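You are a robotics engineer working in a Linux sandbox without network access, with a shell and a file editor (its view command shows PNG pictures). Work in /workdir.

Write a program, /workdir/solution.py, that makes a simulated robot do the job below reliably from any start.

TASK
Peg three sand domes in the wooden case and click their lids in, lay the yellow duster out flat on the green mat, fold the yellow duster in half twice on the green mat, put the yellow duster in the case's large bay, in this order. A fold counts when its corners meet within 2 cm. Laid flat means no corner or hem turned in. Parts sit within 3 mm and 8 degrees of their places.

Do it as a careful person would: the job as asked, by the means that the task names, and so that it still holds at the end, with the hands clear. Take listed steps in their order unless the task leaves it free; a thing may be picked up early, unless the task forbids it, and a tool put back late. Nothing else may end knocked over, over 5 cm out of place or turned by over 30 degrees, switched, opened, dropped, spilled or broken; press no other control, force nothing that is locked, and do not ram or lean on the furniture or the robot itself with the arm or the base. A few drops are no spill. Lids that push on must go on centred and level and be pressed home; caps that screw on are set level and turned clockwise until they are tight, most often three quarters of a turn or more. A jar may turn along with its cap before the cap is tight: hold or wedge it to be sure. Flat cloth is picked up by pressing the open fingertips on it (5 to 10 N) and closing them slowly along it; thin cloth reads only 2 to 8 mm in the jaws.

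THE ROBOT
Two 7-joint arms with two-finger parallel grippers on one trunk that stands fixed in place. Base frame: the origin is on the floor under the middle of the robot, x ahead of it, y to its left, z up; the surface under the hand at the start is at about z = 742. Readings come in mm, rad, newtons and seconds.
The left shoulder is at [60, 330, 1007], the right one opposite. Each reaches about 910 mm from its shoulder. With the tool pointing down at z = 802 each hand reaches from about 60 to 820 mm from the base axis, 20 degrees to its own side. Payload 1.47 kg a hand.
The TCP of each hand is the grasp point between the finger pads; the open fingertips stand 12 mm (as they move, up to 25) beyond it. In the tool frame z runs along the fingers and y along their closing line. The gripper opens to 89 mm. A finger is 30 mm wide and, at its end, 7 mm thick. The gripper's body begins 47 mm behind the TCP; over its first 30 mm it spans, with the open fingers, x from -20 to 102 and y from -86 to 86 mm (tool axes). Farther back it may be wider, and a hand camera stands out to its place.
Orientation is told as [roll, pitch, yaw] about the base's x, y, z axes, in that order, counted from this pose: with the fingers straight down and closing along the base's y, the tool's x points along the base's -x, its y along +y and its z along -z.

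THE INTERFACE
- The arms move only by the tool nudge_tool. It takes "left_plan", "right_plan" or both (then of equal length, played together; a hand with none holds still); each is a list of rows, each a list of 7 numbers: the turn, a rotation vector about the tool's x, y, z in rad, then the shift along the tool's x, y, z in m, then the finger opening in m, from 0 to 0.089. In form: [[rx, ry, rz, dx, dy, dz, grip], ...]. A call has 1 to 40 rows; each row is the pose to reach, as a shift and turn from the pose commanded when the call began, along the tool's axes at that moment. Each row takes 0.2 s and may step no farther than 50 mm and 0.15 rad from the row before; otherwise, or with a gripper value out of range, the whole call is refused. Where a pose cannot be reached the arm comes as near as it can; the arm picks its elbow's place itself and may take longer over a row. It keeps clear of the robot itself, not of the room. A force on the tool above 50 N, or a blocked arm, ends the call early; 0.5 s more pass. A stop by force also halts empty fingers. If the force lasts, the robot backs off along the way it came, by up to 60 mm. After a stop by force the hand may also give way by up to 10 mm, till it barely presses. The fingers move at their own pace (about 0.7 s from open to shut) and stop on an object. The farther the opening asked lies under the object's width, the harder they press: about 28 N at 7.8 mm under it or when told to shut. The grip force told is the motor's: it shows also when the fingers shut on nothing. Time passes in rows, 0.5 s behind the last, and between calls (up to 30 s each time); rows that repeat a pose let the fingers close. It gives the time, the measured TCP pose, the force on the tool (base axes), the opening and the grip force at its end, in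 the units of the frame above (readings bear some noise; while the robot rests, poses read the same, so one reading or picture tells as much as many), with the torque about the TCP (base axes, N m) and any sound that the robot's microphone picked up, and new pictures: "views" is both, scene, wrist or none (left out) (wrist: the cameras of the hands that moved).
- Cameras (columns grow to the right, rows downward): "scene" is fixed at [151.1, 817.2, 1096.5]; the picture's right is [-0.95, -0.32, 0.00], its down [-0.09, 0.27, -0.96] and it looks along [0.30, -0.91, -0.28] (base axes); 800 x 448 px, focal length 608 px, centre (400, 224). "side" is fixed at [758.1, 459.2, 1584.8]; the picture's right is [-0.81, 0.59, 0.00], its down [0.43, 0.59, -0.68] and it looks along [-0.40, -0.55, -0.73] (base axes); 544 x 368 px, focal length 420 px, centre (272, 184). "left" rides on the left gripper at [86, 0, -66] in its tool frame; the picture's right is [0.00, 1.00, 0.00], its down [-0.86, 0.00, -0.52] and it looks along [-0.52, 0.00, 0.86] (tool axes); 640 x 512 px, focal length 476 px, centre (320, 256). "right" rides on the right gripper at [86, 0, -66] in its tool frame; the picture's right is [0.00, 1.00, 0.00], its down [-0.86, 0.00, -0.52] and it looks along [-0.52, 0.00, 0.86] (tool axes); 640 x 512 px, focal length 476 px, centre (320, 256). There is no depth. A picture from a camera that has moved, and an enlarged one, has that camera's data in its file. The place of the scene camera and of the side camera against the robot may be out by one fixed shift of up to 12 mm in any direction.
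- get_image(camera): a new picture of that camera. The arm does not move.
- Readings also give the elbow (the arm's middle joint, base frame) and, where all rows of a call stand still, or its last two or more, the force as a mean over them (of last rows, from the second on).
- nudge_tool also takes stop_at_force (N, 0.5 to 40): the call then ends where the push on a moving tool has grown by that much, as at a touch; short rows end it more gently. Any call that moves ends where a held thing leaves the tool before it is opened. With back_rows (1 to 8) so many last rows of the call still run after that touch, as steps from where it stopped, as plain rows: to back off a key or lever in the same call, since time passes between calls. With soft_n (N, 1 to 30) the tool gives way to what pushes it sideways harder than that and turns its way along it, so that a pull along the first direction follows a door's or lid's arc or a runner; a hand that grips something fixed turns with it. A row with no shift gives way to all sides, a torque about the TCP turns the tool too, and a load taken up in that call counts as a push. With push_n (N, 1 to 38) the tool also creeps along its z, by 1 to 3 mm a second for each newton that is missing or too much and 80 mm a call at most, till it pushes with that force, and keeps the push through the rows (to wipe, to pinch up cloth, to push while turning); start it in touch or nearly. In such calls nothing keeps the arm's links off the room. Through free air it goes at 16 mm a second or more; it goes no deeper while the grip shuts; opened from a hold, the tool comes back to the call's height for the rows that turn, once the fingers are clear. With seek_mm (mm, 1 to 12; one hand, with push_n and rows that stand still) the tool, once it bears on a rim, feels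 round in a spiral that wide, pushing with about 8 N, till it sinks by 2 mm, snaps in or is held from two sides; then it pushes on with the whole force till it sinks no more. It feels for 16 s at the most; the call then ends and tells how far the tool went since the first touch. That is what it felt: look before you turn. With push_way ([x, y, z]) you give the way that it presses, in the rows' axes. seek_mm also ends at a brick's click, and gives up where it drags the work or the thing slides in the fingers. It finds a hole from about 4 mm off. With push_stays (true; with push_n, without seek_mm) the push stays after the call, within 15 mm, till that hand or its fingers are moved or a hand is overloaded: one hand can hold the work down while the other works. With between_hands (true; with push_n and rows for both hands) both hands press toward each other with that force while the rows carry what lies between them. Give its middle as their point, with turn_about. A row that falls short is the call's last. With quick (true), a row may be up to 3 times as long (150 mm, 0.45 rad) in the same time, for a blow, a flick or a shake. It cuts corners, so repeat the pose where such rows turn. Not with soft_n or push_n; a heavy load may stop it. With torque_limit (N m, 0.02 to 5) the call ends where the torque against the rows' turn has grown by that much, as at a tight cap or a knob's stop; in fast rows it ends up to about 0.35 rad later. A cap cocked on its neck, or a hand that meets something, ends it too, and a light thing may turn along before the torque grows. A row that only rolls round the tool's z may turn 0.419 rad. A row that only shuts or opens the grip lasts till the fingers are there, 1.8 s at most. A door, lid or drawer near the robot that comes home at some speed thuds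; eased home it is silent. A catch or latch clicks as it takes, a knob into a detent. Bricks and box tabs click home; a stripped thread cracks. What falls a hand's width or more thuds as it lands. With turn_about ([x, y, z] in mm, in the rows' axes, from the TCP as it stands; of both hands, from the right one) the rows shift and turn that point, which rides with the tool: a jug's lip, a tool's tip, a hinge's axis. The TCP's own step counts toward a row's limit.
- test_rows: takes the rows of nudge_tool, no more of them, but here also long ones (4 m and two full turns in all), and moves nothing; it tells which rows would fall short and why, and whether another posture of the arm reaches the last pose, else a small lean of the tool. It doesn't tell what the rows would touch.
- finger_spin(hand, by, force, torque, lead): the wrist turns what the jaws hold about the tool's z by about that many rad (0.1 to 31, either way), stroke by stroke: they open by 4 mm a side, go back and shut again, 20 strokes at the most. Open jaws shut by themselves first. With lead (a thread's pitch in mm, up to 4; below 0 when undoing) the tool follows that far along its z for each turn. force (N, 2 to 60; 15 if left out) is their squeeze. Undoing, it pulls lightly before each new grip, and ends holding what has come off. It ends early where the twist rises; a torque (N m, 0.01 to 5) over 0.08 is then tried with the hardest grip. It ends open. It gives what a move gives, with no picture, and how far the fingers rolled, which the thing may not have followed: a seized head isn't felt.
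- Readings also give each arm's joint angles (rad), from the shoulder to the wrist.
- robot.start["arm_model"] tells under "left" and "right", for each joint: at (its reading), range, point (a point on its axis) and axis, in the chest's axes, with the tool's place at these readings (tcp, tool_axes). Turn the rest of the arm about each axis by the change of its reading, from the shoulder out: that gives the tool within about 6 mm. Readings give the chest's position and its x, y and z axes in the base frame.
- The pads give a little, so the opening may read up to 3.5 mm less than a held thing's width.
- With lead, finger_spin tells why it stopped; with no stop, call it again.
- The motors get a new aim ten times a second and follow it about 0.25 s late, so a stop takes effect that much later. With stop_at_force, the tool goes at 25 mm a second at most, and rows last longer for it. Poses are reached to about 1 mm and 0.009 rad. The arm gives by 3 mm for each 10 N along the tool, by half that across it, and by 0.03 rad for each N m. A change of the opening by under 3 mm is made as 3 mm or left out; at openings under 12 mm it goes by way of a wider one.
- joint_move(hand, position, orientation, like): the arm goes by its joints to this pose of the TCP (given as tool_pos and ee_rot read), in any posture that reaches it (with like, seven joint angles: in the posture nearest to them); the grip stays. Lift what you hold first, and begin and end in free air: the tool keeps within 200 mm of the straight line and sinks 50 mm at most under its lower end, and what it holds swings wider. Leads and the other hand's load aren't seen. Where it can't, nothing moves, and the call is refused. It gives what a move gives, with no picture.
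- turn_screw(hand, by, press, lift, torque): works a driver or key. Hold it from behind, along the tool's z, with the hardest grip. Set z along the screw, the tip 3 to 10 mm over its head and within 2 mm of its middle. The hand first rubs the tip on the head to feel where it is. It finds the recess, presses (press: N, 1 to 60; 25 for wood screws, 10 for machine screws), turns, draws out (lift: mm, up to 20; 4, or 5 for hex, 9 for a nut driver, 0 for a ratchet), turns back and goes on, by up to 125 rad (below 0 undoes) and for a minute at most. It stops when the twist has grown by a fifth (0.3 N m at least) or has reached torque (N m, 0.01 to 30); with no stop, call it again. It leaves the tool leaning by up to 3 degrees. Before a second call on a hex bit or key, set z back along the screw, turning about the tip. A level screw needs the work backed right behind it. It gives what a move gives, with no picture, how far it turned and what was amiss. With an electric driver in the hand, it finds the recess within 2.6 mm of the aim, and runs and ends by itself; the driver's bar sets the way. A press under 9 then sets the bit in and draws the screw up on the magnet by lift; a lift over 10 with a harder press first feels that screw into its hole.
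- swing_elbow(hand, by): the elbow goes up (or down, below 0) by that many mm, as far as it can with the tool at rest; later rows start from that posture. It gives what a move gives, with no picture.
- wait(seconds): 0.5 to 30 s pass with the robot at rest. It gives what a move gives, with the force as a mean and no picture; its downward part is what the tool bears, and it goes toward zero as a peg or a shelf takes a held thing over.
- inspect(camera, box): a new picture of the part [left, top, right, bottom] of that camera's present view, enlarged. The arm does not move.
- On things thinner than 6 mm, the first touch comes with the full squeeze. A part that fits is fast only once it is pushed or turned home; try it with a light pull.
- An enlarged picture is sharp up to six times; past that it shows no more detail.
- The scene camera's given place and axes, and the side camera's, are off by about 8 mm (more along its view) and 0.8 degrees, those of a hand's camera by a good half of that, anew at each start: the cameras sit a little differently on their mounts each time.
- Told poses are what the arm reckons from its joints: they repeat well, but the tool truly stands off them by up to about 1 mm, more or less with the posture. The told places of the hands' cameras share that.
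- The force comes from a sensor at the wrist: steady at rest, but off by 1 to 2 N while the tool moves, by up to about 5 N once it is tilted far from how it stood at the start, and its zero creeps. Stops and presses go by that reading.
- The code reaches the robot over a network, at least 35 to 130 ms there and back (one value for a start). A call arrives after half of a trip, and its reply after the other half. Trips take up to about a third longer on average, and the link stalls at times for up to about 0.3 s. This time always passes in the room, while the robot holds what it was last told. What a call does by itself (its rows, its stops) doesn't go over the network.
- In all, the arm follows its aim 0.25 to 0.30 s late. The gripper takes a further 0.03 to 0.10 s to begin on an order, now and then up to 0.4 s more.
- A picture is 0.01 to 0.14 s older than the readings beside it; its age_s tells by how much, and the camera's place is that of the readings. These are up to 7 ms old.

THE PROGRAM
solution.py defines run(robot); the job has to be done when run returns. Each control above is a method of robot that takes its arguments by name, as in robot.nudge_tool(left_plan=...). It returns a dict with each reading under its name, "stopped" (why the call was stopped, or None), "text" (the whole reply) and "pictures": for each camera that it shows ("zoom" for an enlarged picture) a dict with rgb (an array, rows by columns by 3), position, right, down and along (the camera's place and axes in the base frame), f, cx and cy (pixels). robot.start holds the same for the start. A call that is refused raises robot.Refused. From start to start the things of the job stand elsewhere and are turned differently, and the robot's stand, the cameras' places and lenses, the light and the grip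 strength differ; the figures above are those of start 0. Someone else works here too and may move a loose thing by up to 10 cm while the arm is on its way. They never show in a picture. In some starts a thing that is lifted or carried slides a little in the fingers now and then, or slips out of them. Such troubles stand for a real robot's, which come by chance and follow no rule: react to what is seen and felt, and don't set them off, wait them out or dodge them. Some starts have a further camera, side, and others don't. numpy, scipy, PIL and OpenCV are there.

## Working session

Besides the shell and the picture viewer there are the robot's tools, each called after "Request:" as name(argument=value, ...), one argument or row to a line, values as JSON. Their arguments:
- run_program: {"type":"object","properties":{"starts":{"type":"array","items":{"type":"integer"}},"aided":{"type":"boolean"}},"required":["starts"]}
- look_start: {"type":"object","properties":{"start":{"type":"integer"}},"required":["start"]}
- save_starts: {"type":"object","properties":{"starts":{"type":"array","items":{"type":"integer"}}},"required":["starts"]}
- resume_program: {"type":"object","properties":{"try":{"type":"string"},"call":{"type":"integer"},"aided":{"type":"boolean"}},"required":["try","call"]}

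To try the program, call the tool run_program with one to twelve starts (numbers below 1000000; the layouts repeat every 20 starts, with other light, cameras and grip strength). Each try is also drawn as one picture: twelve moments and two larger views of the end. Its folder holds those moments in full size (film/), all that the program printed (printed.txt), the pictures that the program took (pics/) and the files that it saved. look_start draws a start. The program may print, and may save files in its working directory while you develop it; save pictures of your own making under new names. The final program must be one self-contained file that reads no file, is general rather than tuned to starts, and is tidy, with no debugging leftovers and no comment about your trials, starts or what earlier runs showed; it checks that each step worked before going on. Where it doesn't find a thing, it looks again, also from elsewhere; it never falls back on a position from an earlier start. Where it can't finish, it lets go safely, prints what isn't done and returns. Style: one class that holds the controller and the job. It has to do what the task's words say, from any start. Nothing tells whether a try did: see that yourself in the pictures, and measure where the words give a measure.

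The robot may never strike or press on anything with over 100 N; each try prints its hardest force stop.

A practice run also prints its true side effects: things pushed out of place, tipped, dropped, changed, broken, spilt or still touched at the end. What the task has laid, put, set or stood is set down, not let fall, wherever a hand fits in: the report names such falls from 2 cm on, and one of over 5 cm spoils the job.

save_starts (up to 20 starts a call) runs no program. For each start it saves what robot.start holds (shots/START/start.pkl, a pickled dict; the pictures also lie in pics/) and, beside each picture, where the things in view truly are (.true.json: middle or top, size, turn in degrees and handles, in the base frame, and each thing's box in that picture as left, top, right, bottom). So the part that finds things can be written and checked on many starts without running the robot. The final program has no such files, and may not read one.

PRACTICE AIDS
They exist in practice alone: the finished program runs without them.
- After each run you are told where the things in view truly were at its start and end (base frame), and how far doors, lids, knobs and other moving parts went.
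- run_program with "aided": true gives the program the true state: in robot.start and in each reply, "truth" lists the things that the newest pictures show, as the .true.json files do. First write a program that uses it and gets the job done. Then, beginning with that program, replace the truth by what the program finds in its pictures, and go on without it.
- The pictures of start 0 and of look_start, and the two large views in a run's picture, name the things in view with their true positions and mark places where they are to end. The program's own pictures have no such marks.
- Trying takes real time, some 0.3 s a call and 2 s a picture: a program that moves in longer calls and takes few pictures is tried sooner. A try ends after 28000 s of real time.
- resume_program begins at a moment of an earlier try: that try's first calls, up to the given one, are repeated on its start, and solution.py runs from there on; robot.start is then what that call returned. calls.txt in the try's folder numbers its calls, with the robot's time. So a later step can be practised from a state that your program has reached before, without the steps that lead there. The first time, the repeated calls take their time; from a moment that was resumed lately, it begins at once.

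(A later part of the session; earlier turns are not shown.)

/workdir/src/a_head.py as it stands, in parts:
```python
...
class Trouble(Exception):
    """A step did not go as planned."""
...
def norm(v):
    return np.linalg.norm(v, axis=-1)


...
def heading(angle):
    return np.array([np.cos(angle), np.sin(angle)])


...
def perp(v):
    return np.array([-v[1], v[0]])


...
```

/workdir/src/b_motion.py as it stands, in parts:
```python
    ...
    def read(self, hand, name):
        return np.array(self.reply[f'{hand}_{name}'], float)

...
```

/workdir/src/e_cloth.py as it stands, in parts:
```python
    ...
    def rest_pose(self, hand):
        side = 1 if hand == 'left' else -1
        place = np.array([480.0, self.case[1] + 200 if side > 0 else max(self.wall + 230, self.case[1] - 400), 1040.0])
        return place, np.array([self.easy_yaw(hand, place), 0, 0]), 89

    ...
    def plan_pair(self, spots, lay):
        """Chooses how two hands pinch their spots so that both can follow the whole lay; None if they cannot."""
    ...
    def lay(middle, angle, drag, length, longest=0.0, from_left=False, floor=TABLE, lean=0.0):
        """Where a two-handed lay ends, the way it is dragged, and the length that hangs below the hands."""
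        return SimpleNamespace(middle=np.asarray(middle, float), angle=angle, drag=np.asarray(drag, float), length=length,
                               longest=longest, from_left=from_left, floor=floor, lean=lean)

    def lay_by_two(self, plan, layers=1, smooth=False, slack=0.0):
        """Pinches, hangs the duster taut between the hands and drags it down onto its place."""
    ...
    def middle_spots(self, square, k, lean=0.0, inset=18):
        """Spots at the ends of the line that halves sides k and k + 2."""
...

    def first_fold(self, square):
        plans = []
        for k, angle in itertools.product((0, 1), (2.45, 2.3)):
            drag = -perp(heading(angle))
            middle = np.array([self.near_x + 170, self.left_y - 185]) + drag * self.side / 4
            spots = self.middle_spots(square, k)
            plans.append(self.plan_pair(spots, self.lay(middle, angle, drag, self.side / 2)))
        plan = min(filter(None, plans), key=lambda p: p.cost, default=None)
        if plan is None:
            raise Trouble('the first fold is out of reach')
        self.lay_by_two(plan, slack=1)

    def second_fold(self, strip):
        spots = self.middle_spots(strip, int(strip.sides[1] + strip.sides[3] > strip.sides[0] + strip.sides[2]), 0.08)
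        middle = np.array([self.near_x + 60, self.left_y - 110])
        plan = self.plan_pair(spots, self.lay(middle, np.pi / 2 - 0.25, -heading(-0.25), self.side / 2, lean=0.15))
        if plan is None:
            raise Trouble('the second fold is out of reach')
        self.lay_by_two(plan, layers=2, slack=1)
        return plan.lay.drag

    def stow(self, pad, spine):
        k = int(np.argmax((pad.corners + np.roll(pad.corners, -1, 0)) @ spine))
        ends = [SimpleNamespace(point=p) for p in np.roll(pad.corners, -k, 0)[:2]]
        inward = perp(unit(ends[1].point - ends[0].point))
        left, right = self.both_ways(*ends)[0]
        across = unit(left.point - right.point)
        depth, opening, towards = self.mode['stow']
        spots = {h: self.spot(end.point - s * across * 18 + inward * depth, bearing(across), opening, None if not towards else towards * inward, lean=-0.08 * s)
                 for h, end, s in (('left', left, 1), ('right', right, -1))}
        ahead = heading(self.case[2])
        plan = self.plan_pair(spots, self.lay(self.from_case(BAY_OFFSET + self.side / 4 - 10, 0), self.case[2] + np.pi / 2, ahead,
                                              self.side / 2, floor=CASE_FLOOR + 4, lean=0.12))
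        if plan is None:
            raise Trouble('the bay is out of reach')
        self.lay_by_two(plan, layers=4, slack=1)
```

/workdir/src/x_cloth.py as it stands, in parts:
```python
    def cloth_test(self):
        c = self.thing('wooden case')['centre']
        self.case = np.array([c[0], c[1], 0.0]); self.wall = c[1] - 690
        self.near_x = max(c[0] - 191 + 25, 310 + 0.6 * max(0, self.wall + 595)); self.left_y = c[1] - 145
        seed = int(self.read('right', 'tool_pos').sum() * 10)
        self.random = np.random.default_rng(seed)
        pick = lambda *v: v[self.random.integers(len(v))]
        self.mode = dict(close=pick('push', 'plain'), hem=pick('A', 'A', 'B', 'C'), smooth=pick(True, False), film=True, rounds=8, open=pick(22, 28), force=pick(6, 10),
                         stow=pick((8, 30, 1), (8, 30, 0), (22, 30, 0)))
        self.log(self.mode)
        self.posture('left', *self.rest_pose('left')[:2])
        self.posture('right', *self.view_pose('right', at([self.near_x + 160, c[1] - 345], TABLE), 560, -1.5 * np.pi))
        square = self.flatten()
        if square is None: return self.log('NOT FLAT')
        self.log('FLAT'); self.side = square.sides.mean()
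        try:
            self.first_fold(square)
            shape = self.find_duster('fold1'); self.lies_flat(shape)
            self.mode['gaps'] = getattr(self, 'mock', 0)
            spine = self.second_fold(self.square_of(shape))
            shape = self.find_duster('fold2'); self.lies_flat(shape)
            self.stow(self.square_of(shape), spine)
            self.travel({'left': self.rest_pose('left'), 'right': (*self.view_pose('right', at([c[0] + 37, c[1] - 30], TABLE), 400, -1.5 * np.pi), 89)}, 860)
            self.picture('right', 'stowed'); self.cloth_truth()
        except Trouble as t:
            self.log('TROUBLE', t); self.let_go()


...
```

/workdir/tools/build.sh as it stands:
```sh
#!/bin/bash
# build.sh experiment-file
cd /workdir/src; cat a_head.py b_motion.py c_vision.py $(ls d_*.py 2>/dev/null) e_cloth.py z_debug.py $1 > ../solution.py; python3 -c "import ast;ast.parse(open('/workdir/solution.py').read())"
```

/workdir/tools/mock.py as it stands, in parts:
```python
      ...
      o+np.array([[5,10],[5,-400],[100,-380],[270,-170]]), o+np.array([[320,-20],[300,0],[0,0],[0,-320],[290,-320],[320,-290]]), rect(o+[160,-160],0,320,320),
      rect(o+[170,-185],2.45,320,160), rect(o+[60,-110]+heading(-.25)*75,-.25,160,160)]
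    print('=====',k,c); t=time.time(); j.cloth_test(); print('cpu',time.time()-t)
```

```bash
cd /workdir/src && python3 - <<'E'
s=open('e_cloth.py').read()
old=s[s.index("    def first_fold("):s.index("    def stow(")]
new='''    def first_fold(self, square):
        """Lays the halved duster aslant, so that its short middle line lies across both arms' reach."""
        plans = []
        for x, angle in itertools.product((0, 40), (2.3, 2.5)):
            along, drag = heading(angle), -perp(heading(angle))
            reach = self.side * (abs(along) / 2 + abs(drag) / 4)
            centre = np.array([max(self.mat_x + 20 + reach[0], self.near_x + 110) + x, self.left_y + 10 - reach[1]])
            strip = SimpleNamespace(corners=np.array([centre + self.side * (a * along / 2 + b * drag / 4)
                                                      for a, b in ((1, 1), (1, -1), (-1, -1), (-1, 1))]))
            after = self.plan_second_fold(strip)
            for k in (0, 1):
                plan = self.plan_pair(self.middle_spots(square, k), self.lay(centre + drag * self.side / 4, angle, drag, self.side / 2))
                if plan and after:
                    plans.append((plan.cost + after.cost, plan))
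        if not plans:
            raise Trouble('the first fold is out of reach')
        self.lay_by_two(min(plans, key=lambda p: p[0])[1], slack=1)

    def plan_second_fold(self, strip):
        c = strip.corners
        spots = self.middle_spots(strip, int(norm(c[2] - c[1]) > norm(c[1] - c[0])), 0.08)
        middle = np.array([self.near_x + 40, self.left_y - 100])
        return self.plan_pair(spots, self.lay(middle, np.pi / 2 - 0.25, -heading(-0.25), self.side / 2, lean=0.15))

    def second_fold(self, strip):
        plan = self.plan_second_fold(strip)
        if plan is None:
            raise Trouble('the second fold is out of reach')
        self.lay_by_two(plan, layers=2, slack=1)
        return plan.lay.drag

'''
s=s.replace(old,new)
open('e_cloth.py','w').write(s)
s=open('x_cloth.py').read()
s=s.replace("self.left_y = c[1] - 145","self.left_y = c[1] - 145; self.mat_x = c[0] - 191")
s=s.replace("self.mode['gaps'] = getattr(self, 'mock', 0)","pass")
open('x_cloth.py','w').write(s)
E
cd /workdir; sed -i 's/rect(o+\[170,-185\],2.45,320,160), rect(o+\[60,-110\]/rect(o+[130,-160],2.4,320,160), rect(o+[40,-100]/' tools/mock.py; tools/build.sh x_cloth.py; python3 tools/mock.py 6 11 0 17 5 2 2>&1 | cut -c1-170 | grep -v " square\| hem \|ROUND\|ends"
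```

```text
===== 6 [440.0, 0.0, 754.0]
   0.0 {'close': 'plain', 'hem': 'B', 'smooth': True, 'film': True, 'rounds': 8, 'open': 28, 'force': 6, 'stow': (22, 30, 0)}
  20.1 plan cost 0.41 gap 114
  40.1 plan cost 0.29 gap 69
  63.4 plan cost 0.44 gap 129
  85.3 FLAT
  85.3 plan cost 1.10 gap 122
 105.2 TROUBLE the second fold is out of reach
cpu 2.0781047344207764
===== 11 [540.0, 200.0, 754.0]
   0.0 {'close': 'push', 'hem': 'B', 'smooth': False, 'film': True, 'rounds': 8, 'open': 28, 'force': 10, 'stow': (22, 30, 0)}
  20.4 plan cost 0.43 gap 165
   MISFIT right 23 [ 384. -372.  818.] [-4.71 -0.   -0.3 ] span [260.] bend [0.59] roll [1.97] wall [23.] {}
  40.5 plan cost 0.51 gap 85
  63.4 plan cost 0.53 gap 57
  86.7 FLAT
  86.7 plan cost 0.36 gap 57
 106.9 plan cost 0.64 gap 37
 124.1 plan cost 0.68 gap 43
cpu 2.8471953868865967
===== 0 [390.0, 50.0, 754.0]
   0.0 {'close': 'plain', 'hem': 'C', 'smooth': True, 'film': True, 'rounds': 8, 'open': 28, 'force': 6, 'stow': (22, 30, 0)}
  19.9 plan cost 0.36 gap 129
  39.5 plan cost 0.30 gap 88
  62.8 plan cost 0.43 gap 129
  84.7 FLAT
  84.7 plan cost 0.32 gap 20
 101.8 plan cost 0.64 gap 43
 118.5 plan cost 0.65 gap 43
   GAP -31 [ 480.  250. 1040.] [ 427.   46. 1042.] {'quick': True}
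cpu 2.7409441471099854
===== 17 [490.0, 50.0, 754.0]
   0.0 {'close': 'push', 'hem': 'A', 'smooth': False, 'film': True, 'rounds': 8, 'open': 28, 'force': 10, 'stow': (22, 30, 0)}
  21.8 plan cost 0.37 gap 129
  42.1 plan cost 0.32 gap 78
  64.6 plan cost 0.37 gap 137
  85.5 FLAT
  85.5 plan cost 0.33 gap 22
 102.9 plan cost 0.65 gap 43
 120.1 plan cost 0.65 gap 43
   GAP -9 [ 480.  250. 1040.] [ 498.   31. 1042.] {'quick': True}
cpu 2.6374783515930176
===== 5 [490.0, 150.0, 754.0]
   0.0 {'close': 'plain', 'hem': 'B', 'smooth': False, 'film': True, 'rounds': 8, 'open': 28, 'force': 6, 'stow': (8, 30, 0)}
  20.1 plan cost 0.38 gap 157
  39.7 plan cost 0.43 gap 88
  61.9 plan cost 0.48 gap 54
  84.7 FLAT
  84.7 plan cost 0.36 gap 58
 104.4 plan cost 0.64 gap 43
 121.1 plan cost 0.67 gap 43
cpu 3.9147000312805176
===== 2 [390.0, 150.0, 754.0]
   0.0 {'close': 'push', 'hem': 'A', 'smooth': False, 'film': True, 'rounds': 8, 'open': 22, 'force': 6, 'stow': (8, 30, 1)}
  21.4 plan cost 0.38 gap 157
  41.5 plan cost 0.39 gap 89
  64.2 plan cost 0.31 gap 133
  85.1 FLAT
  85.1 plan cost 0.36 gap 58
 105.7 plan cost 0.64 gap 43
 122.9 plan cost 0.67 gap 43
cpu 3.17033314704895
```

```bash
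cd /workdir; sed -i 's/self.case\[1\] + 200 if side/self.case[1] + 290 if side/' src/e_cloth.py; tools/build.sh x_cloth.py
```

```text
(no output)
```

Request:
run_program(
  starts=[0,1,3,5,6,7,10,11,14,16,17,19],
  aided=true,
)

```text
start 0: the program ran to its end; ended at 195 s after 98 calls; force stops 0; side effects: none; picture: runs/007_start0/film.png
truly, at the start (base frame, mm): collared sand dome middle [306.0, 269.0, 768.0], turned -93.0 degrees; collared sand dome middle [374.0, 266.0, 768.0], turned -93.0 degrees; collared sand dome middle [450.0, 255.0, 768.0], turned -39.0 degrees; cast lid middle [303.0, 211.0, 756.0], turned -93.0 degrees; cast lid middle [246.0, 292.0, 748.0], turned -35.0 degrees; cast lid middle [448.0, 198.0, 756.0], turned -23.0 degrees; yellow duster middle [467.0, -279.0, 761.0], its own corners [[425.0, -302.0, 743.0], [341.0, -322.0, 744.0], [506.0, -220.0, 775.0], [587.0, -269.0, 743.0]], 21% lying open; green mat top [591.0, 10.0, 742.0], turned -90.0 degrees; case's large bay top [427.0, 50.0, 748.0], turned -90.0 degrees; wooden case middle [390.0, 50.0, 754.0], turned -90.0 degrees; dome board middle [372.0, 242.0, 746.0], turned -93.0 degrees
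truly, at the end (base frame, mm): collared sand dome middle [306.0, 269.0, 768.0], turned -93.0 degrees; collared sand dome middle [374.0, 266.0, 768.0], turned -93.0 degrees; collared sand dome middle [450.0, 255.0, 768.0], turned -39.0 degrees; cast lid middle [303.0, 211.0, 756.0], turned -93.0 degrees; cast lid middle [246.0, 292.0, 748.0], turned -35.0 degrees; cast lid middle [448.0, 198.0, 756.0], turned -23.0 degrees; yellow duster middle [492.0, -316.0, 754.0], its own corners [[567.0, -336.0, 743.0], [401.0, -158.0, 754.0], [438.0, -268.0, 743.0], [612.0, -482.0, 762.0]], 44% lying open; green mat top [591.0, 10.0, 742.0], turned -90.0 degrees; case's large bay top [427.0, 50.0, 748.0], turned -90.0 degrees; dome board middle [372.0, 242.0, 746.0], turned -93.0 degrees; wooden case middle [390.0, 50.0, 754.0], turned -90.0 degrees
None TROUBLE the pinch missed None tip STOPPED stopped in row 7 (left hand): the h TROUBLE stopped in row 7 (left hand): the h None TROUBLE the pinch missed None tip ends STOPPED stopped in row 10 (right hand): the TROUBLE stopped in row 10 (right hand): the None NOT FLAT  195.3 NOT FLAT real 913

start 1: the program ran to its end; ended at 197 s after 113 calls; force stops 0; side effects: none; picture: runs/007_start1/film.png
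truly, at the start (base frame, mm): collared sand dome middle [277.0, 323.0, 765.0], turned 115.0 degrees; collared sand dome middle [351.0, 274.0, 768.0], turned -93.0 degrees; collared sand dome middle [413.0, 213.0, 768.0], turned 176.0 degrees; cast lid middle [313.0, 218.0, 756.0], turned 22.0 degrees; cast lid middle [354.0, 230.0, 756.0], turned -62.0 degrees; cast lid middle [468.0, 299.0, 748.0], turned 117.0 degrees; yellow duster middle [547.0, -329.0, 764.0], its own corners [[528.0, -359.0, 743.0], [423.0, -359.0, 753.0], [534.0, -307.0, 789.0], [677.0, -332.0, 743.0]], 23% lying open; green mat top [591.0, 10.0, 742.0], turned -90.0 degrees; case's large bay top [427.0, 50.0, 748.0], turned -90.0 degrees; wooden case middle [390.0, 50.0, 754.0], turned -90.0 degrees; dome board middle [350.0, 250.0, 746.0], turned -93.0 degrees
truly, at the end (base frame, mm): collared sand dome middle [277.0, 323.0, 765.0], turned 115.0 degrees; collared sand dome middle [351.0, 274.0, 768.0], turned -93.0 degrees; collared sand dome middle [413.0, 213.0, 768.0], turned 176.0 degrees; cast lid middle [313.0, 218.0, 756.0], turned 22.0 degrees; cast lid middle [354.0, 230.0, 756.0], turned -62.0 degrees; cast lid middle [468.0, 299.0, 748.0], turned 117.0 degrees; yellow duster middle [530.0, -360.0, 751.0], its own corners [[673.0, -429.0, 744.0], [404.0, -292.0, 755.0], [464.0, -289.0, 743.0], [473.0, -379.0, 746.0]], 38% lying open; green mat top [591.0, 10.0, 742.0], turned -90.0 degrees; case's large bay top [427.0, 50.0, 748.0], turned -90.0 degrees; dome board middle [350.0, 250.0, 746.0], turned -93.0 degrees; wooden case middle [390.0, 50.0, 754.0], turned -90.0 degrees
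None TROUBLE the pinch missed None tip TROUBLE a hand fell short of its aim ends side side TROUBLE a pinch missed None NOT FLAT  196.8 NOT FLAT real 871

start 3: the program ran to its end; ended at 237 s after 124 calls; force stops 0; side effects: none; picture: runs/007_start3/film.png
truly, at the start (base frame, mm): collared sand dome middle [300.0, 387.0, 768.0], turned -23.0 degrees; collared sand dome middle [461.0, 329.0, 768.0], turned 34.0 degrees; collared sand dome middle [462.0, 416.0, 765.0], turned -151.0 degrees; cast lid middle [333.0, 292.0, 756.0], turned 151.0 degrees; cast lid middle [381.0, 327.0, 756.0], turned 108.0 degrees; cast lid middle [244.0, 340.0, 748.0], turned 178.0 degrees; yellow duster middle [509.0, -168.0, 767.0], its own corners [[488.0, -177.0, 743.0], [392.0, -188.0, 764.0], [631.0, -206.0, 763.0], [620.0, -197.0, 743.0]], 22% lying open; green mat top [592.0, 110.0, 742.0], turned -90.0 degrees; case's large bay top [427.0, 150.0, 748.0], turned -90.0 degrees; wooden case middle [390.0, 150.0, 754.0], turned -90.0 degrees; dome board middle [376.0, 345.0, 746.0], turned -88.0 degrees
truly, at the end (base frame, mm): collared sand dome middle [300.0, 387.0, 768.0], turned -23.0 degrees; collared sand dome middle [461.0, 329.0, 768.0], turned 34.0 degrees; collared sand dome middle [462.0, 416.0, 765.0], turned -151.0 degrees; cast lid middle [333.0, 292.0, 756.0], turned 151.0 degrees; cast lid middle [381.0, 327.0, 756.0], turned 108.0 degrees; cast lid middle [244.0, 340.0, 748.0], turned 178.0 degrees; yellow duster middle [536.0, -282.0, 755.0], its own corners [[660.0, -368.0, 752.0], [536.0, -206.0, 743.0], [434.0, -156.0, 743.0], [523.0, -204.0, 756.0]], 27% lying open; green mat top [592.0, 110.0, 742.0], turned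 -90.0 degrees; case's large bay top [427.0, 150.0, 748.0], turned -90.0 degrees; wooden case middle [390.0, 150.0, 754.0], turned -90.0 degrees
None tip STOPPED stopped in row 12 (left hand): the  TROUBLE stopped in row 12 (left hand): the  None tip TROUBLE a pinch missed None tip TROUBLE a pinch missed None tip TROUBLE a pinch missed NOT FLAT  237.4 NOT FLAT real 1006

start 5: the program ran to its end; ended at 172 s after 100 calls; force stops 1, the hardest at 50 N; side effects: dome case is still touched; picture: runs/007_start5/film.png
truly, at the start (base frame, mm): collared sand dome middle [361.0, 405.0, 768.0], turned 87.0 degrees; collared sand dome middle [435.0, 383.0, 768.0], turned -93.0 degrees; collared sand dome middle [551.0, 392.0, 765.0], turned -152.0 degrees; cast lid middle [428.0, 290.0, 748.0], turned -68.0 degrees; cast lid middle [481.0, 289.0, 748.0], turned -16.0 degrees; cast lid middle [552.0, 339.0, 748.0], turned 91.0 degrees; yellow duster middle [568.0, -235.0, 763.0], its own corners [[549.0, -263.0, 743.0], [436.0, -246.0, 748.0], [679.0, -235.0, 760.0], [686.0, -261.0, 744.0]], 24% lying open; green mat top [691.0, 110.0, 742.0], turned -90.0 degrees; case's large bay top [527.0, 150.0, 748.0], turned -90.0 degrees; wooden case middle [490.0, 150.0, 754.0], turned -90.0 degrees; dome board middle [432.0, 392.0, 746.0], turned -107.0 degrees
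truly, at the end (base frame, mm): collared sand dome middle [361.0, 405.0, 768.0], turned 87.0 degrees; collared sand dome middle [435.0, 383.0, 768.0], turned -93.0 degrees; collared sand dome middle [551.0, 392.0, 765.0], turned -152.0 degrees; cast lid middle [428.0, 290.0, 748.0], turned -68.0 degrees; cast lid middle [481.0, 289.0, 748.0], turned -16.0 degrees; cast lid middle [552.0, 339.0, 748.0], turned 91.0 degrees; yellow duster middle [583.0, -143.0, 749.0], its own corners [[408.0, -225.0, 744.0], [648.0, -292.0, 779.0], [510.0, -88.0, 745.0], [526.0, 20.0, 743.0]], 60% lying open; green mat top [691.0, 110.0, 742.0], turned -90.0 degrees; case's large bay top [527.0, 139.0, 748.0], turned -91.0 degrees; wooden case middle [490.0, 140.0, 754.0], turned -91.0 degrees; dome board middle [432.0, 392.0, 746.0], turned -107.0 degrees
ELBOW [  41.1 -406.  1294. ] [ 1.068 -0.422 None tip TROUBLE a pinch missed None hem TROUBLE a pinch missed None TROUBLE the pinch missed None TROUBLE a pinch missed None TROUBLE a pinch missed None NOT FLAT  171.9 NOT FLAT real 739

start 6: the program ran to its end; ended at 184 s after 103 calls; force stops 0; side effects: none; picture: runs/007_start6/film.png
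truly, at the start (base frame, mm): collared sand dome middle [291.0, 217.0, 765.0], turned -77.0 degrees; collared sand dome middle [404.0, 271.0, 765.0], turned -145.0 degrees; collared sand dome middle [472.0, 227.0, 768.0], turned -88.0 degrees; cast lid middle [310.0, 173.0, 756.0], turned 99.0 degrees; cast lid middle [364.0, 158.0, 756.0], turned 11.0 degrees; cast lid middle [473.0, 169.0, 756.0], turned -38.0 degrees; yellow duster middle [587.0, -358.0, 763.0], its own corners [[587.0, -390.0, 743.0], [489.0, -436.0, 747.0], [576.0, -362.0, 795.0], [721.0, -345.0, 743.0]], 26% lying open; green mat top [642.0, -40.0, 742.0], turned -90.0 degrees; case's large bay top [477.0, 0.0, 748.0], turned -90.0 degrees; dome board middle [404.0, 201.0, 746.0], turned -88.0 degrees; wooden case middle [440.0, 0.0, 754.0], turned -90.0 degrees
truly, at the end (base frame, mm): collared sand dome middle [291.0, 217.0, 765.0], turned -77.0 degrees; collared sand dome middle [404.0, 271.0, 765.0], turned -145.0 degrees; collared sand dome middle [472.0, 227.0, 768.0], turned -88.0 degrees; cast lid middle [310.0, 173.0, 756.0], turned 99.0 degrees; cast lid middle [364.0, 158.0, 756.0], turned 11.0 degrees; cast lid middle [473.0, 169.0, 756.0], turned -38.0 degrees; yellow duster middle [378.0, -338.0, 747.0], its own corners [[492.0, -254.0, 749.0], [388.0, -134.0, 743.0], [505.0, -409.0, 743.0], [320.0, -484.0, 744.0]], 50% lying open; green mat top [642.0, -40.0, 742.0], turned -90.0 degrees; case's large bay top [477.0, 0.0, 748.0], turned -90.0 degrees; wooden case middle [440.0, 0.0, 754.0], turned -90.0 degrees; dome board middle [404.0, 201.0, 746.0], turned -88.0 degrees
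None TROUBLE the pinch missed None STOPPED stopped in row 2 (right hand): the  TROUBLE stopped in row 2 (right hand): the  None side ends TROUBLE a pinch missed None TROUBLE a pinch missed None TROUBLE a pinch missed None TROUBLE a pinch missed NOT FLAT  183.6 NOT FLAT real 760

start 7: the program ran to its end; ended at 126 s after 68 calls; force stops 0; side effects: none; picture: runs/007_start7/film.png
truly, at the start (base frame, mm): collared sand dome middle [330.0, 351.0, 766.0], turned 127.0 degrees; collared sand dome middle [435.0, 337.0, 768.0], turned -83.0 degrees; collared sand dome middle [502.0, 345.0, 768.0], turned -83.0 degrees; cast lid middle [443.0, 287.0, 756.0], turned -38.0 degrees; cast lid middle [385.0, 239.0, 748.0], turned 68.0 degrees; cast lid middle [488.0, 271.0, 756.0], turned 146.0 degrees; yellow duster middle [572.0, -232.0, 767.0], its own corners [[560.0, -264.0, 743.0], [462.0, -276.0, 752.0], [550.0, -240.0, 800.0], [705.0, -206.0, 743.0]], 23% lying open; green mat top [641.0, 60.0, 742.0], turned -90.0 degrees; case's large bay top [477.0, 100.0, 748.0], turned -90.0 degrees; wooden case middle [440.0, 100.0, 754.0], turned -90.0 degrees; dome board middle [437.0, 313.0, 746.0], turned -83.0 degrees
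truly, at the end (base frame, mm): collared sand dome middle [330.0, 351.0, 766.0], turned 127.0 degrees; collared sand dome middle [435.0, 337.0, 768.0], turned -83.0 degrees; collared sand dome middle [502.0, 345.0, 768.0], turned -83.0 degrees; cast lid middle [443.0, 287.0, 756.0], turned -38.0 degrees; cast lid middle [385.0, 239.0, 748.0], turned 68.0 degrees; cast lid middle [488.0, 271.0, 756.0], turned 146.0 degrees; yellow duster middle [364.0, -284.0, 749.0], its own corners [[487.0, -303.0, 743.0], [324.0, -498.0, 759.0], [517.0, -252.0, 743.0], [271.0, -85.0, 764.0]], 48% lying open; green mat top [641.0, 60.0, 742.0], turned -90.0 degrees; case's large bay top [477.0, 100.0, 748.0], turned -90.0 degrees; wooden case middle [440.0, 100.0, 754.0], turned -90.0 degrees
he  ELBOW [ -64.1 -469.9 1239. ] [ 0.648 -0.796 TROUBLE stopped in row 9 (right hand): the  None TROUBLE a pinch missed None STOPPED stopped in row 9 (right hand): the  ELBOW [ -63.  -469.8 1239.1] [ 0.649 -0.792 TROUBLE stopped in row 9 (right hand): the  None STOPPED stopped in row 9 (right hand): the  ELBOW [ -62.9 -470.2 1239.1] [ 0.654 -0.794 TROUBLE stopped in row 9 (right hand): the  NOT FLAT  125.5 NOT FLAT real 591

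start 10: the program ran to its end; ended at 197 s after 111 calls; force stops 0; side effects: none; picture: runs/007_start10/film.png
truly, at the start (base frame, mm): collared sand dome middle [356.0, 420.0, 765.0], turned -86.0 degrees; collared sand dome middle [420.0, 390.0, 768.0], turned -152.0 degrees; collared sand dome middle [495.0, 363.0, 768.0], turned -95.0 degrees; cast lid middle [519.0, 317.0, 756.0], turned 47.0 degrees; cast lid middle [393.0, 318.0, 756.0], turned 170.0 degrees; cast lid middle [458.0, 290.0, 756.0], turned 87.0 degrees; yellow duster middle [649.0, -226.0, 763.0], its own corners [[624.0, -245.0, 743.0], [529.0, -251.0, 743.0], [751.0, -256.0, 787.0], [768.0, -246.0, 743.0]], 26% lying open; green mat top [691.0, 110.0, 742.0], turned -90.0 degrees; case's large bay top [527.0, 150.0, 748.0], turned -90.0 degrees; dome board middle [425.0, 344.0, 746.0], turned -95.0 degrees; wooden case middle [490.0, 150.0, 754.0], turned -90.0 degrees
truly, at the end (base frame, mm): collared sand dome middle [356.0, 420.0, 765.0], turned -86.0 degrees; collared sand dome middle [420.0, 390.0, 768.0], turned -152.0 degrees; collared sand dome middle [495.0, 363.0, 768.0], turned -95.0 degrees; cast lid middle [519.0, 317.0, 756.0], turned 47.0 degrees; cast lid middle [393.0, 318.0, 756.0], turned 170.0 degrees; cast lid middle [458.0, 290.0, 756.0], turned 87.0 degrees; yellow duster middle [531.0, -252.0, 750.0], its own corners [[554.0, -154.0, 752.0], [627.0, -408.0, 744.0], [439.0, -199.0, 753.0], [422.0, -171.0, 743.0]], 40% lying open; green mat top [691.0, 110.0, 742.0], turned -90.0 degrees; case's large bay top [527.0, 150.0, 748.0], turned -90.0 degrees; wooden case middle [490.0, 150.0, 754.0], turned -90.0 degrees
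None tip TROUBLE a pinch missed None tip TROUBLE a pinch missed None tip TROUBLE a pinch missed None TROUBLE a pinch missed None TROUBLE a pinch missed NOT FLAT  196.5 NOT FLAT real 787

start 11: the program ran to its end; ended at 173 s after 120 calls; force stops 0; side effects: none; picture: runs/007_start11/film.png
truly, at the start (base frame, mm): collared sand dome middle [433.0, 450.0, 765.0], turned 34.0 degrees; collared sand dome middle [548.0, 441.0, 768.0], turned -93.0 degrees; collared sand dome middle [615.0, 465.0, 768.0], turned 93.0 degrees; cast lid middle [524.0, 385.0, 756.0], turned 25.0 degrees; cast lid middle [542.0, 339.0, 748.0], turned -48.0 degrees; cast lid middle [438.0, 399.0, 749.0], turned 108.0 degrees; yellow duster middle [601.0, -155.0, 763.0], its own corners [[566.0, -184.0, 743.0], [510.0, -121.0, 755.0], [673.0, -129.0, 764.0], [690.0, -229.0, 743.0]], 21% lying open; green mat top [741.0, 160.0, 742.0], turned -90.0 degrees; case's large bay top [577.0, 200.0, 748.0], turned -90.0 degrees; dome board middle [546.0, 417.0, 746.0], turned -93.0 degrees; wooden case middle [540.0, 200.0, 754.0], turned -90.0 degrees
truly, at the end (base frame, mm): collared sand dome middle [433.0, 450.0, 765.0], turned 34.0 degrees; collared sand dome middle [548.0, 441.0, 768.0], turned -93.0 degrees; collared sand dome middle [615.0, 465.0, 768.0], turned 93.0 degrees; cast lid middle [524.0, 385.0, 756.0], turned 25.0 degrees; cast lid middle [542.0, 339.0, 748.0], turned -48.0 degrees; cast lid middle [438.0, 399.0, 749.0], turned 108.0 degrees; yellow duster middle [556.0, -167.0, 750.0], its own corners [[505.0, -9.0, 743.0], [566.0, -79.0, 744.0], [634.0, -371.0, 758.0], [427.0, -157.0, 744.0]], 41% lying open; green mat top [741.0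, 160.0, 742.0], turned -90.0 degrees; case's large bay top [577.0, 200.0, 748.0], turned -90.0 degrees; wooden case middle [540.0, 200.0, 754.0], turned -90.0 degrees
None TROUBLE the pinch missed None TROUBLE the pinch missed None TROUBLE the pinch missed None side TROUBLE a pinch missed None TROUBLE a pinch missed None TROUBLE a pinch missed None TROUBLE a pinch missed NOT FLAT  172.8 NOT FLAT real 741

start 14: the program ran to its end; ended at 233 s after 127 calls; force stops 0; side effects: none; picture: runs/007_start14/film.png
truly, at the start (base frame, mm): collared sand dome middle [322.0, 415.0, 768.0], turned 32.0 degrees; collared sand dome middle [407.0, 455.0, 768.0], turned -103.0 degrees; collared sand dome middle [477.0, 461.0, 768.0], turned -165.0 degrees; cast lid middle [353.0, 362.0, 756.0], turned -76.0 degrees; cast lid middle [437.0, 394.0, 756.0], turned -95.0 degrees; cast lid middle [384.0, 370.0, 756.0], turned 140.0 degrees; yellow duster middle [510.0, -151.0, 764.0], its own corners [[468.0, -159.0, 743.0], [391.0, -103.0, 759.0], [561.0, -107.0, 791.0], [617.0, -221.0, 743.0]], 20% lying open; green mat top [642.0, 160.0, 742.0], turned -90.0 degrees; case's large bay top [477.0, 200.0, 748.0], turned -90.0 degrees; folded red t-shirt middle [390.0, 913.0, 771.0], turned 1.0 degrees; dome board middle [411.0, 412.0, 746.0], turned -76.0 degrees; folded red t-shirt middle [397.0, 922.0, 750.0], turned -1.0 degrees; wooden case middle [440.0, 200.0, 754.0], turned -90.0 degrees
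truly, at the end (base frame, mm): collared sand dome middle [322.0, 415.0, 768.0], turned 32.0 degrees; collared sand dome middle [407.0, 455.0, 768.0], turned -103.0 degrees; collared sand dome middle [477.0, 461.0, 768.0], turned -165.0 degrees; cast lid middle [353.0, 362.0, 756.0], turned -76.0 degrees; cast lid middle [437.0, 394.0, 756.0], turned -95.0 degrees; cast lid middle [384.0, 370.0, 756.0], turned 140.0 degrees; yellow duster middle [555.0, -192.0, 753.0], its own corners [[677.0, -345.0, 761.0], [578.0, -191.0, 755.0], [463.0, -1.0, 747.0], [487.0, -206.0, 752.0]], 35% lying open; green mat top [642.0, 160.0, 742.0], turned -90.0 degrees; case's large bay top [477.0, 200.0, 748.0], turned -90.0 degrees; dome board middle [411.0, 412.0, 746.0], turned -76.0 degrees; wooden case middle [440.0, 200.0, 754.0], turned -90.0 degrees
None tip STOPPED stopped in row 7 (right hand): the  TROUBLE stopped in row 7 (right hand): the  None tip ends TROUBLE a pinch missed None ELBOW [  50.9 -359.1 1303.2] [ 0.567 -0.243 tip ELBOW [  55.9 -361.1 1302.9] [ 0.555 -0.223 ends NOT FLAT  233.0 NOT FLAT real 1011

start 16: the program ran to its end; ended at 198 s after 114 calls; force stops 0; side effects: none; picture: runs/007_start16/film.png
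truly, at the start (base frame, mm): collared sand dome middle [353.0, 412.0, 765.0], turned -12.0 degrees; collared sand dome middle [494.0, 421.0, 765.0], turned 83.0 degrees; collared sand dome middle [574.0, 385.0, 765.0], turned 27.0 degrees; cast lid middle [347.0, 313.0, 748.0], turned -37.0 degrees; cast lid middle [462.0, 278.0, 748.0], turned -108.0 degrees; cast lid middle [554.0, 304.0, 756.0], turned 1.0 degrees; yellow duster middle [577.0, -243.0, 763.0], its own corners [[565.0, -259.0, 743.0], [457.0, -271.0, 753.0], [519.0, -285.0, 777.0], [701.0, -265.0, 744.0]], 30% lying open; green mat top [691.0, 110.0, 742.0], turned -90.0 degrees; case's large bay top [527.0, 150.0, 748.0], turned -90.0 degrees; dome board middle [459.0, 356.0, 746.0], turned -94.0 degrees; wooden case middle [490.0, 150.0, 754.0], turned -90.0 degrees
truly, at the end (base frame, mm): collared sand dome middle [353.0, 412.0, 765.0], turned -12.0 degrees; collared sand dome middle [494.0, 421.0, 765.0], turned 83.0 degrees; collared sand dome middle [574.0, 385.0, 765.0], turned 27.0 degrees; cast lid middle [347.0, 313.0, 748.0], turned -37.0 degrees; cast lid middle [462.0, 278.0, 748.0], turned -108.0 degrees; cast lid middle [554.0, 304.0, 756.0], turned 1.0 degrees; yellow duster middle [523.0, -268.0, 748.0], its own corners [[697.0, -324.0, 743.0], [567.0, -237.0, 749.0], [472.0, -149.0, 743.0], [395.0, -194.0, 744.0]], 48% lying open; green mat top [691.0, 110.0, 742.0], turned -90.0 degrees; case's large bay top [527.0, 150.0, 748.0], turned -90.0 degrees; wooden case middle [490.0, 150.0, 754.0], turned -90.0 degrees
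ELBOW [  92.  -409.2 1292. ] [ 1.45  -0.368 None side TROUBLE a pinch missed None TROUBLE a pinch missed None side TROUBLE a pinch missed None tip TROUBLE a pinch missed None TROUBLE a pinch missed NOT FLAT  198.1 NOT FLAT real 816

start 17: the program ran to its end; ended at 214 s after 135 calls; force stops 0; side effects: none; picture: runs/007_start17/film.png
truly, at the start (base frame, mm): collared sand dome middle [401.0, 206.0, 768.0], turned -103.0 degrees; collared sand dome middle [411.0, 279.0, 768.0], turned -171.0 degrees; collared sand dome middle [523.0, 274.0, 768.0], turned -90.0 degrees; cast lid middle [342.0, 291.0, 748.0], turned 9.0 degrees; cast lid middle [463.0, 187.0, 749.0], turned 22.0 degrees; cast lid middle [578.0, 212.0, 748.0], turned 147.0 degrees; yellow duster middle [635.0, -268.0, 762.0], its own corners [[630.0, -280.0, 743.0], [534.0, -302.0, 754.0], [596.0, -286.0, 786.0], [774.0, -266.0, 743.0]], 26% lying open; green mat top [691.0, 10.0, 742.0], turned -90.0 degrees; case's large bay top [527.0, 50.0, 748.0], turned -90.0 degrees; wooden case middle [490.0, 50.0, 754.0], turned -90.0 degrees; dome board middle [455.0, 250.0, 746.0], turned -90.0 degrees
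truly, at the end (base frame, mm): collared sand dome middle [401.0, 206.0, 768.0], turned -103.0 degrees; collared sand dome middle [411.0, 279.0, 768.0], turned -171.0 degrees; collared sand dome middle [523.0, 274.0, 768.0], turned -90.0 degrees; cast lid middle [342.0, 291.0, 748.0], turned 9.0 degrees; cast lid middle [463.0, 187.0, 749.0], turned 22.0 degrees; cast lid middle [578.0, 212.0, 748.0], turned 147.0 degrees; yellow duster middle [392.0, -286.0, 747.0], its own corners [[550.0, -203.0, 743.0], [382.0, -101.0, 743.0], [427.0, -415.0, 743.0], [450.0, -464.0, 743.0]], 57% lying open; green mat top [691.0, 10.0, 742.0], turned -90.0 degrees; case's large bay top [527.0, 50.0, 748.0], turned -90.0 degrees; wooden case middle [490.0, 50.0, 754.0], turned -90.0 degrees
None side STOPPED stopped in row 2 (left hand): the h TROUBLE stopped in row 2 (left hand): the h None tip TROUBLE a pinch missed None hem STOPPED stopped in row 2 (left hand): the h TROUBLE stopped in row 2 (left hand): the h None TROUBLE a pinch missed None TROUBLE a pinch missed NOT FLAT  214.3 NOT FLAT real 850

start 19: the program ran to its end; ended at 156 s after 86 calls; force stops 0; side effects: none; picture: runs/007_start19/film.png
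truly, at the start (base frame, mm): collared sand dome middle [252.0, 276.0, 768.0], turned -88.0 degrees; collared sand dome middle [320.0, 278.0, 768.0], turned -88.0 degrees; collared sand dome middle [402.0, 323.0, 766.0], turned 36.0 degrees; cast lid middle [375.0, 251.0, 756.0], turned -58.0 degrees; cast lid middle [341.0, 236.0, 756.0], turned -151.0 degrees; cast lid middle [433.0, 176.0, 749.0], turned 117.0 degrees; yellow duster middle [475.0, -291.0, 766.0], its own corners [[445.0, -295.0, 743.0], [360.0, -302.0, 761.0], [527.0, -279.0, 771.0], [586.0, -325.0, 743.0]], 19% lying open; green mat top [591.0, 10.0, 742.0], turned -90.0 degrees; case's large bay top [427.0, 50.0, 748.0], turned -90.0 degrees; wooden case middle [390.0, 50.0, 754.0], turned -90.0 degrees; dome board middle [321.0, 254.0, 746.0], turned -88.0 degrees
truly, at the end (base frame, mm): collared sand dome middle [252.0, 276.0, 768.0], turned -88.0 degrees; collared sand dome middle [320.0, 278.0, 768.0], turned -88.0 degrees; collared sand dome middle [402.0, 323.0, 766.0], turned 36.0 degrees; cast lid middle [375.0, 251.0, 756.0], turned -58.0 degrees; cast lid middle [341.0, 236.0, 756.0], turned -151.0 degrees; cast lid middle [433.0, 176.0, 749.0], turned 117.0 degrees; yellow duster middle [517.0, -379.0, 754.0], its own corners [[524.0, -375.0, 755.0], [574.0, -397.0, 775.0], [466.0, -289.0, 755.0], [413.0, -239.0, 743.0]], 33% lying open; green mat top [591.0, 10.0, 742.0], turned -90.0 degrees; case's large bay top [427.0, 50.0, 748.0], turned -90.0 degrees; dome board middle [321.0, 254.0, 746.0], turned -88.0 degrees; wooden case middle [390.0, 50.0, 754.0], turned -90.0 degrees
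None tip STOPPED stopped in row 2 (left hand): the h TROUBLE stopped in row 2 (left hand): the h None STOPPED stopped in row 2 (right hand): the  TROUBLE stopped in row 2 (right hand): the  None side TROUBLE a pinch missed None TROUBLE the pinch missed None TROUBLE the pinch missed None TROUBLE the pinch missed NOT FLAT  155.9 NOT FLAT real 613
```

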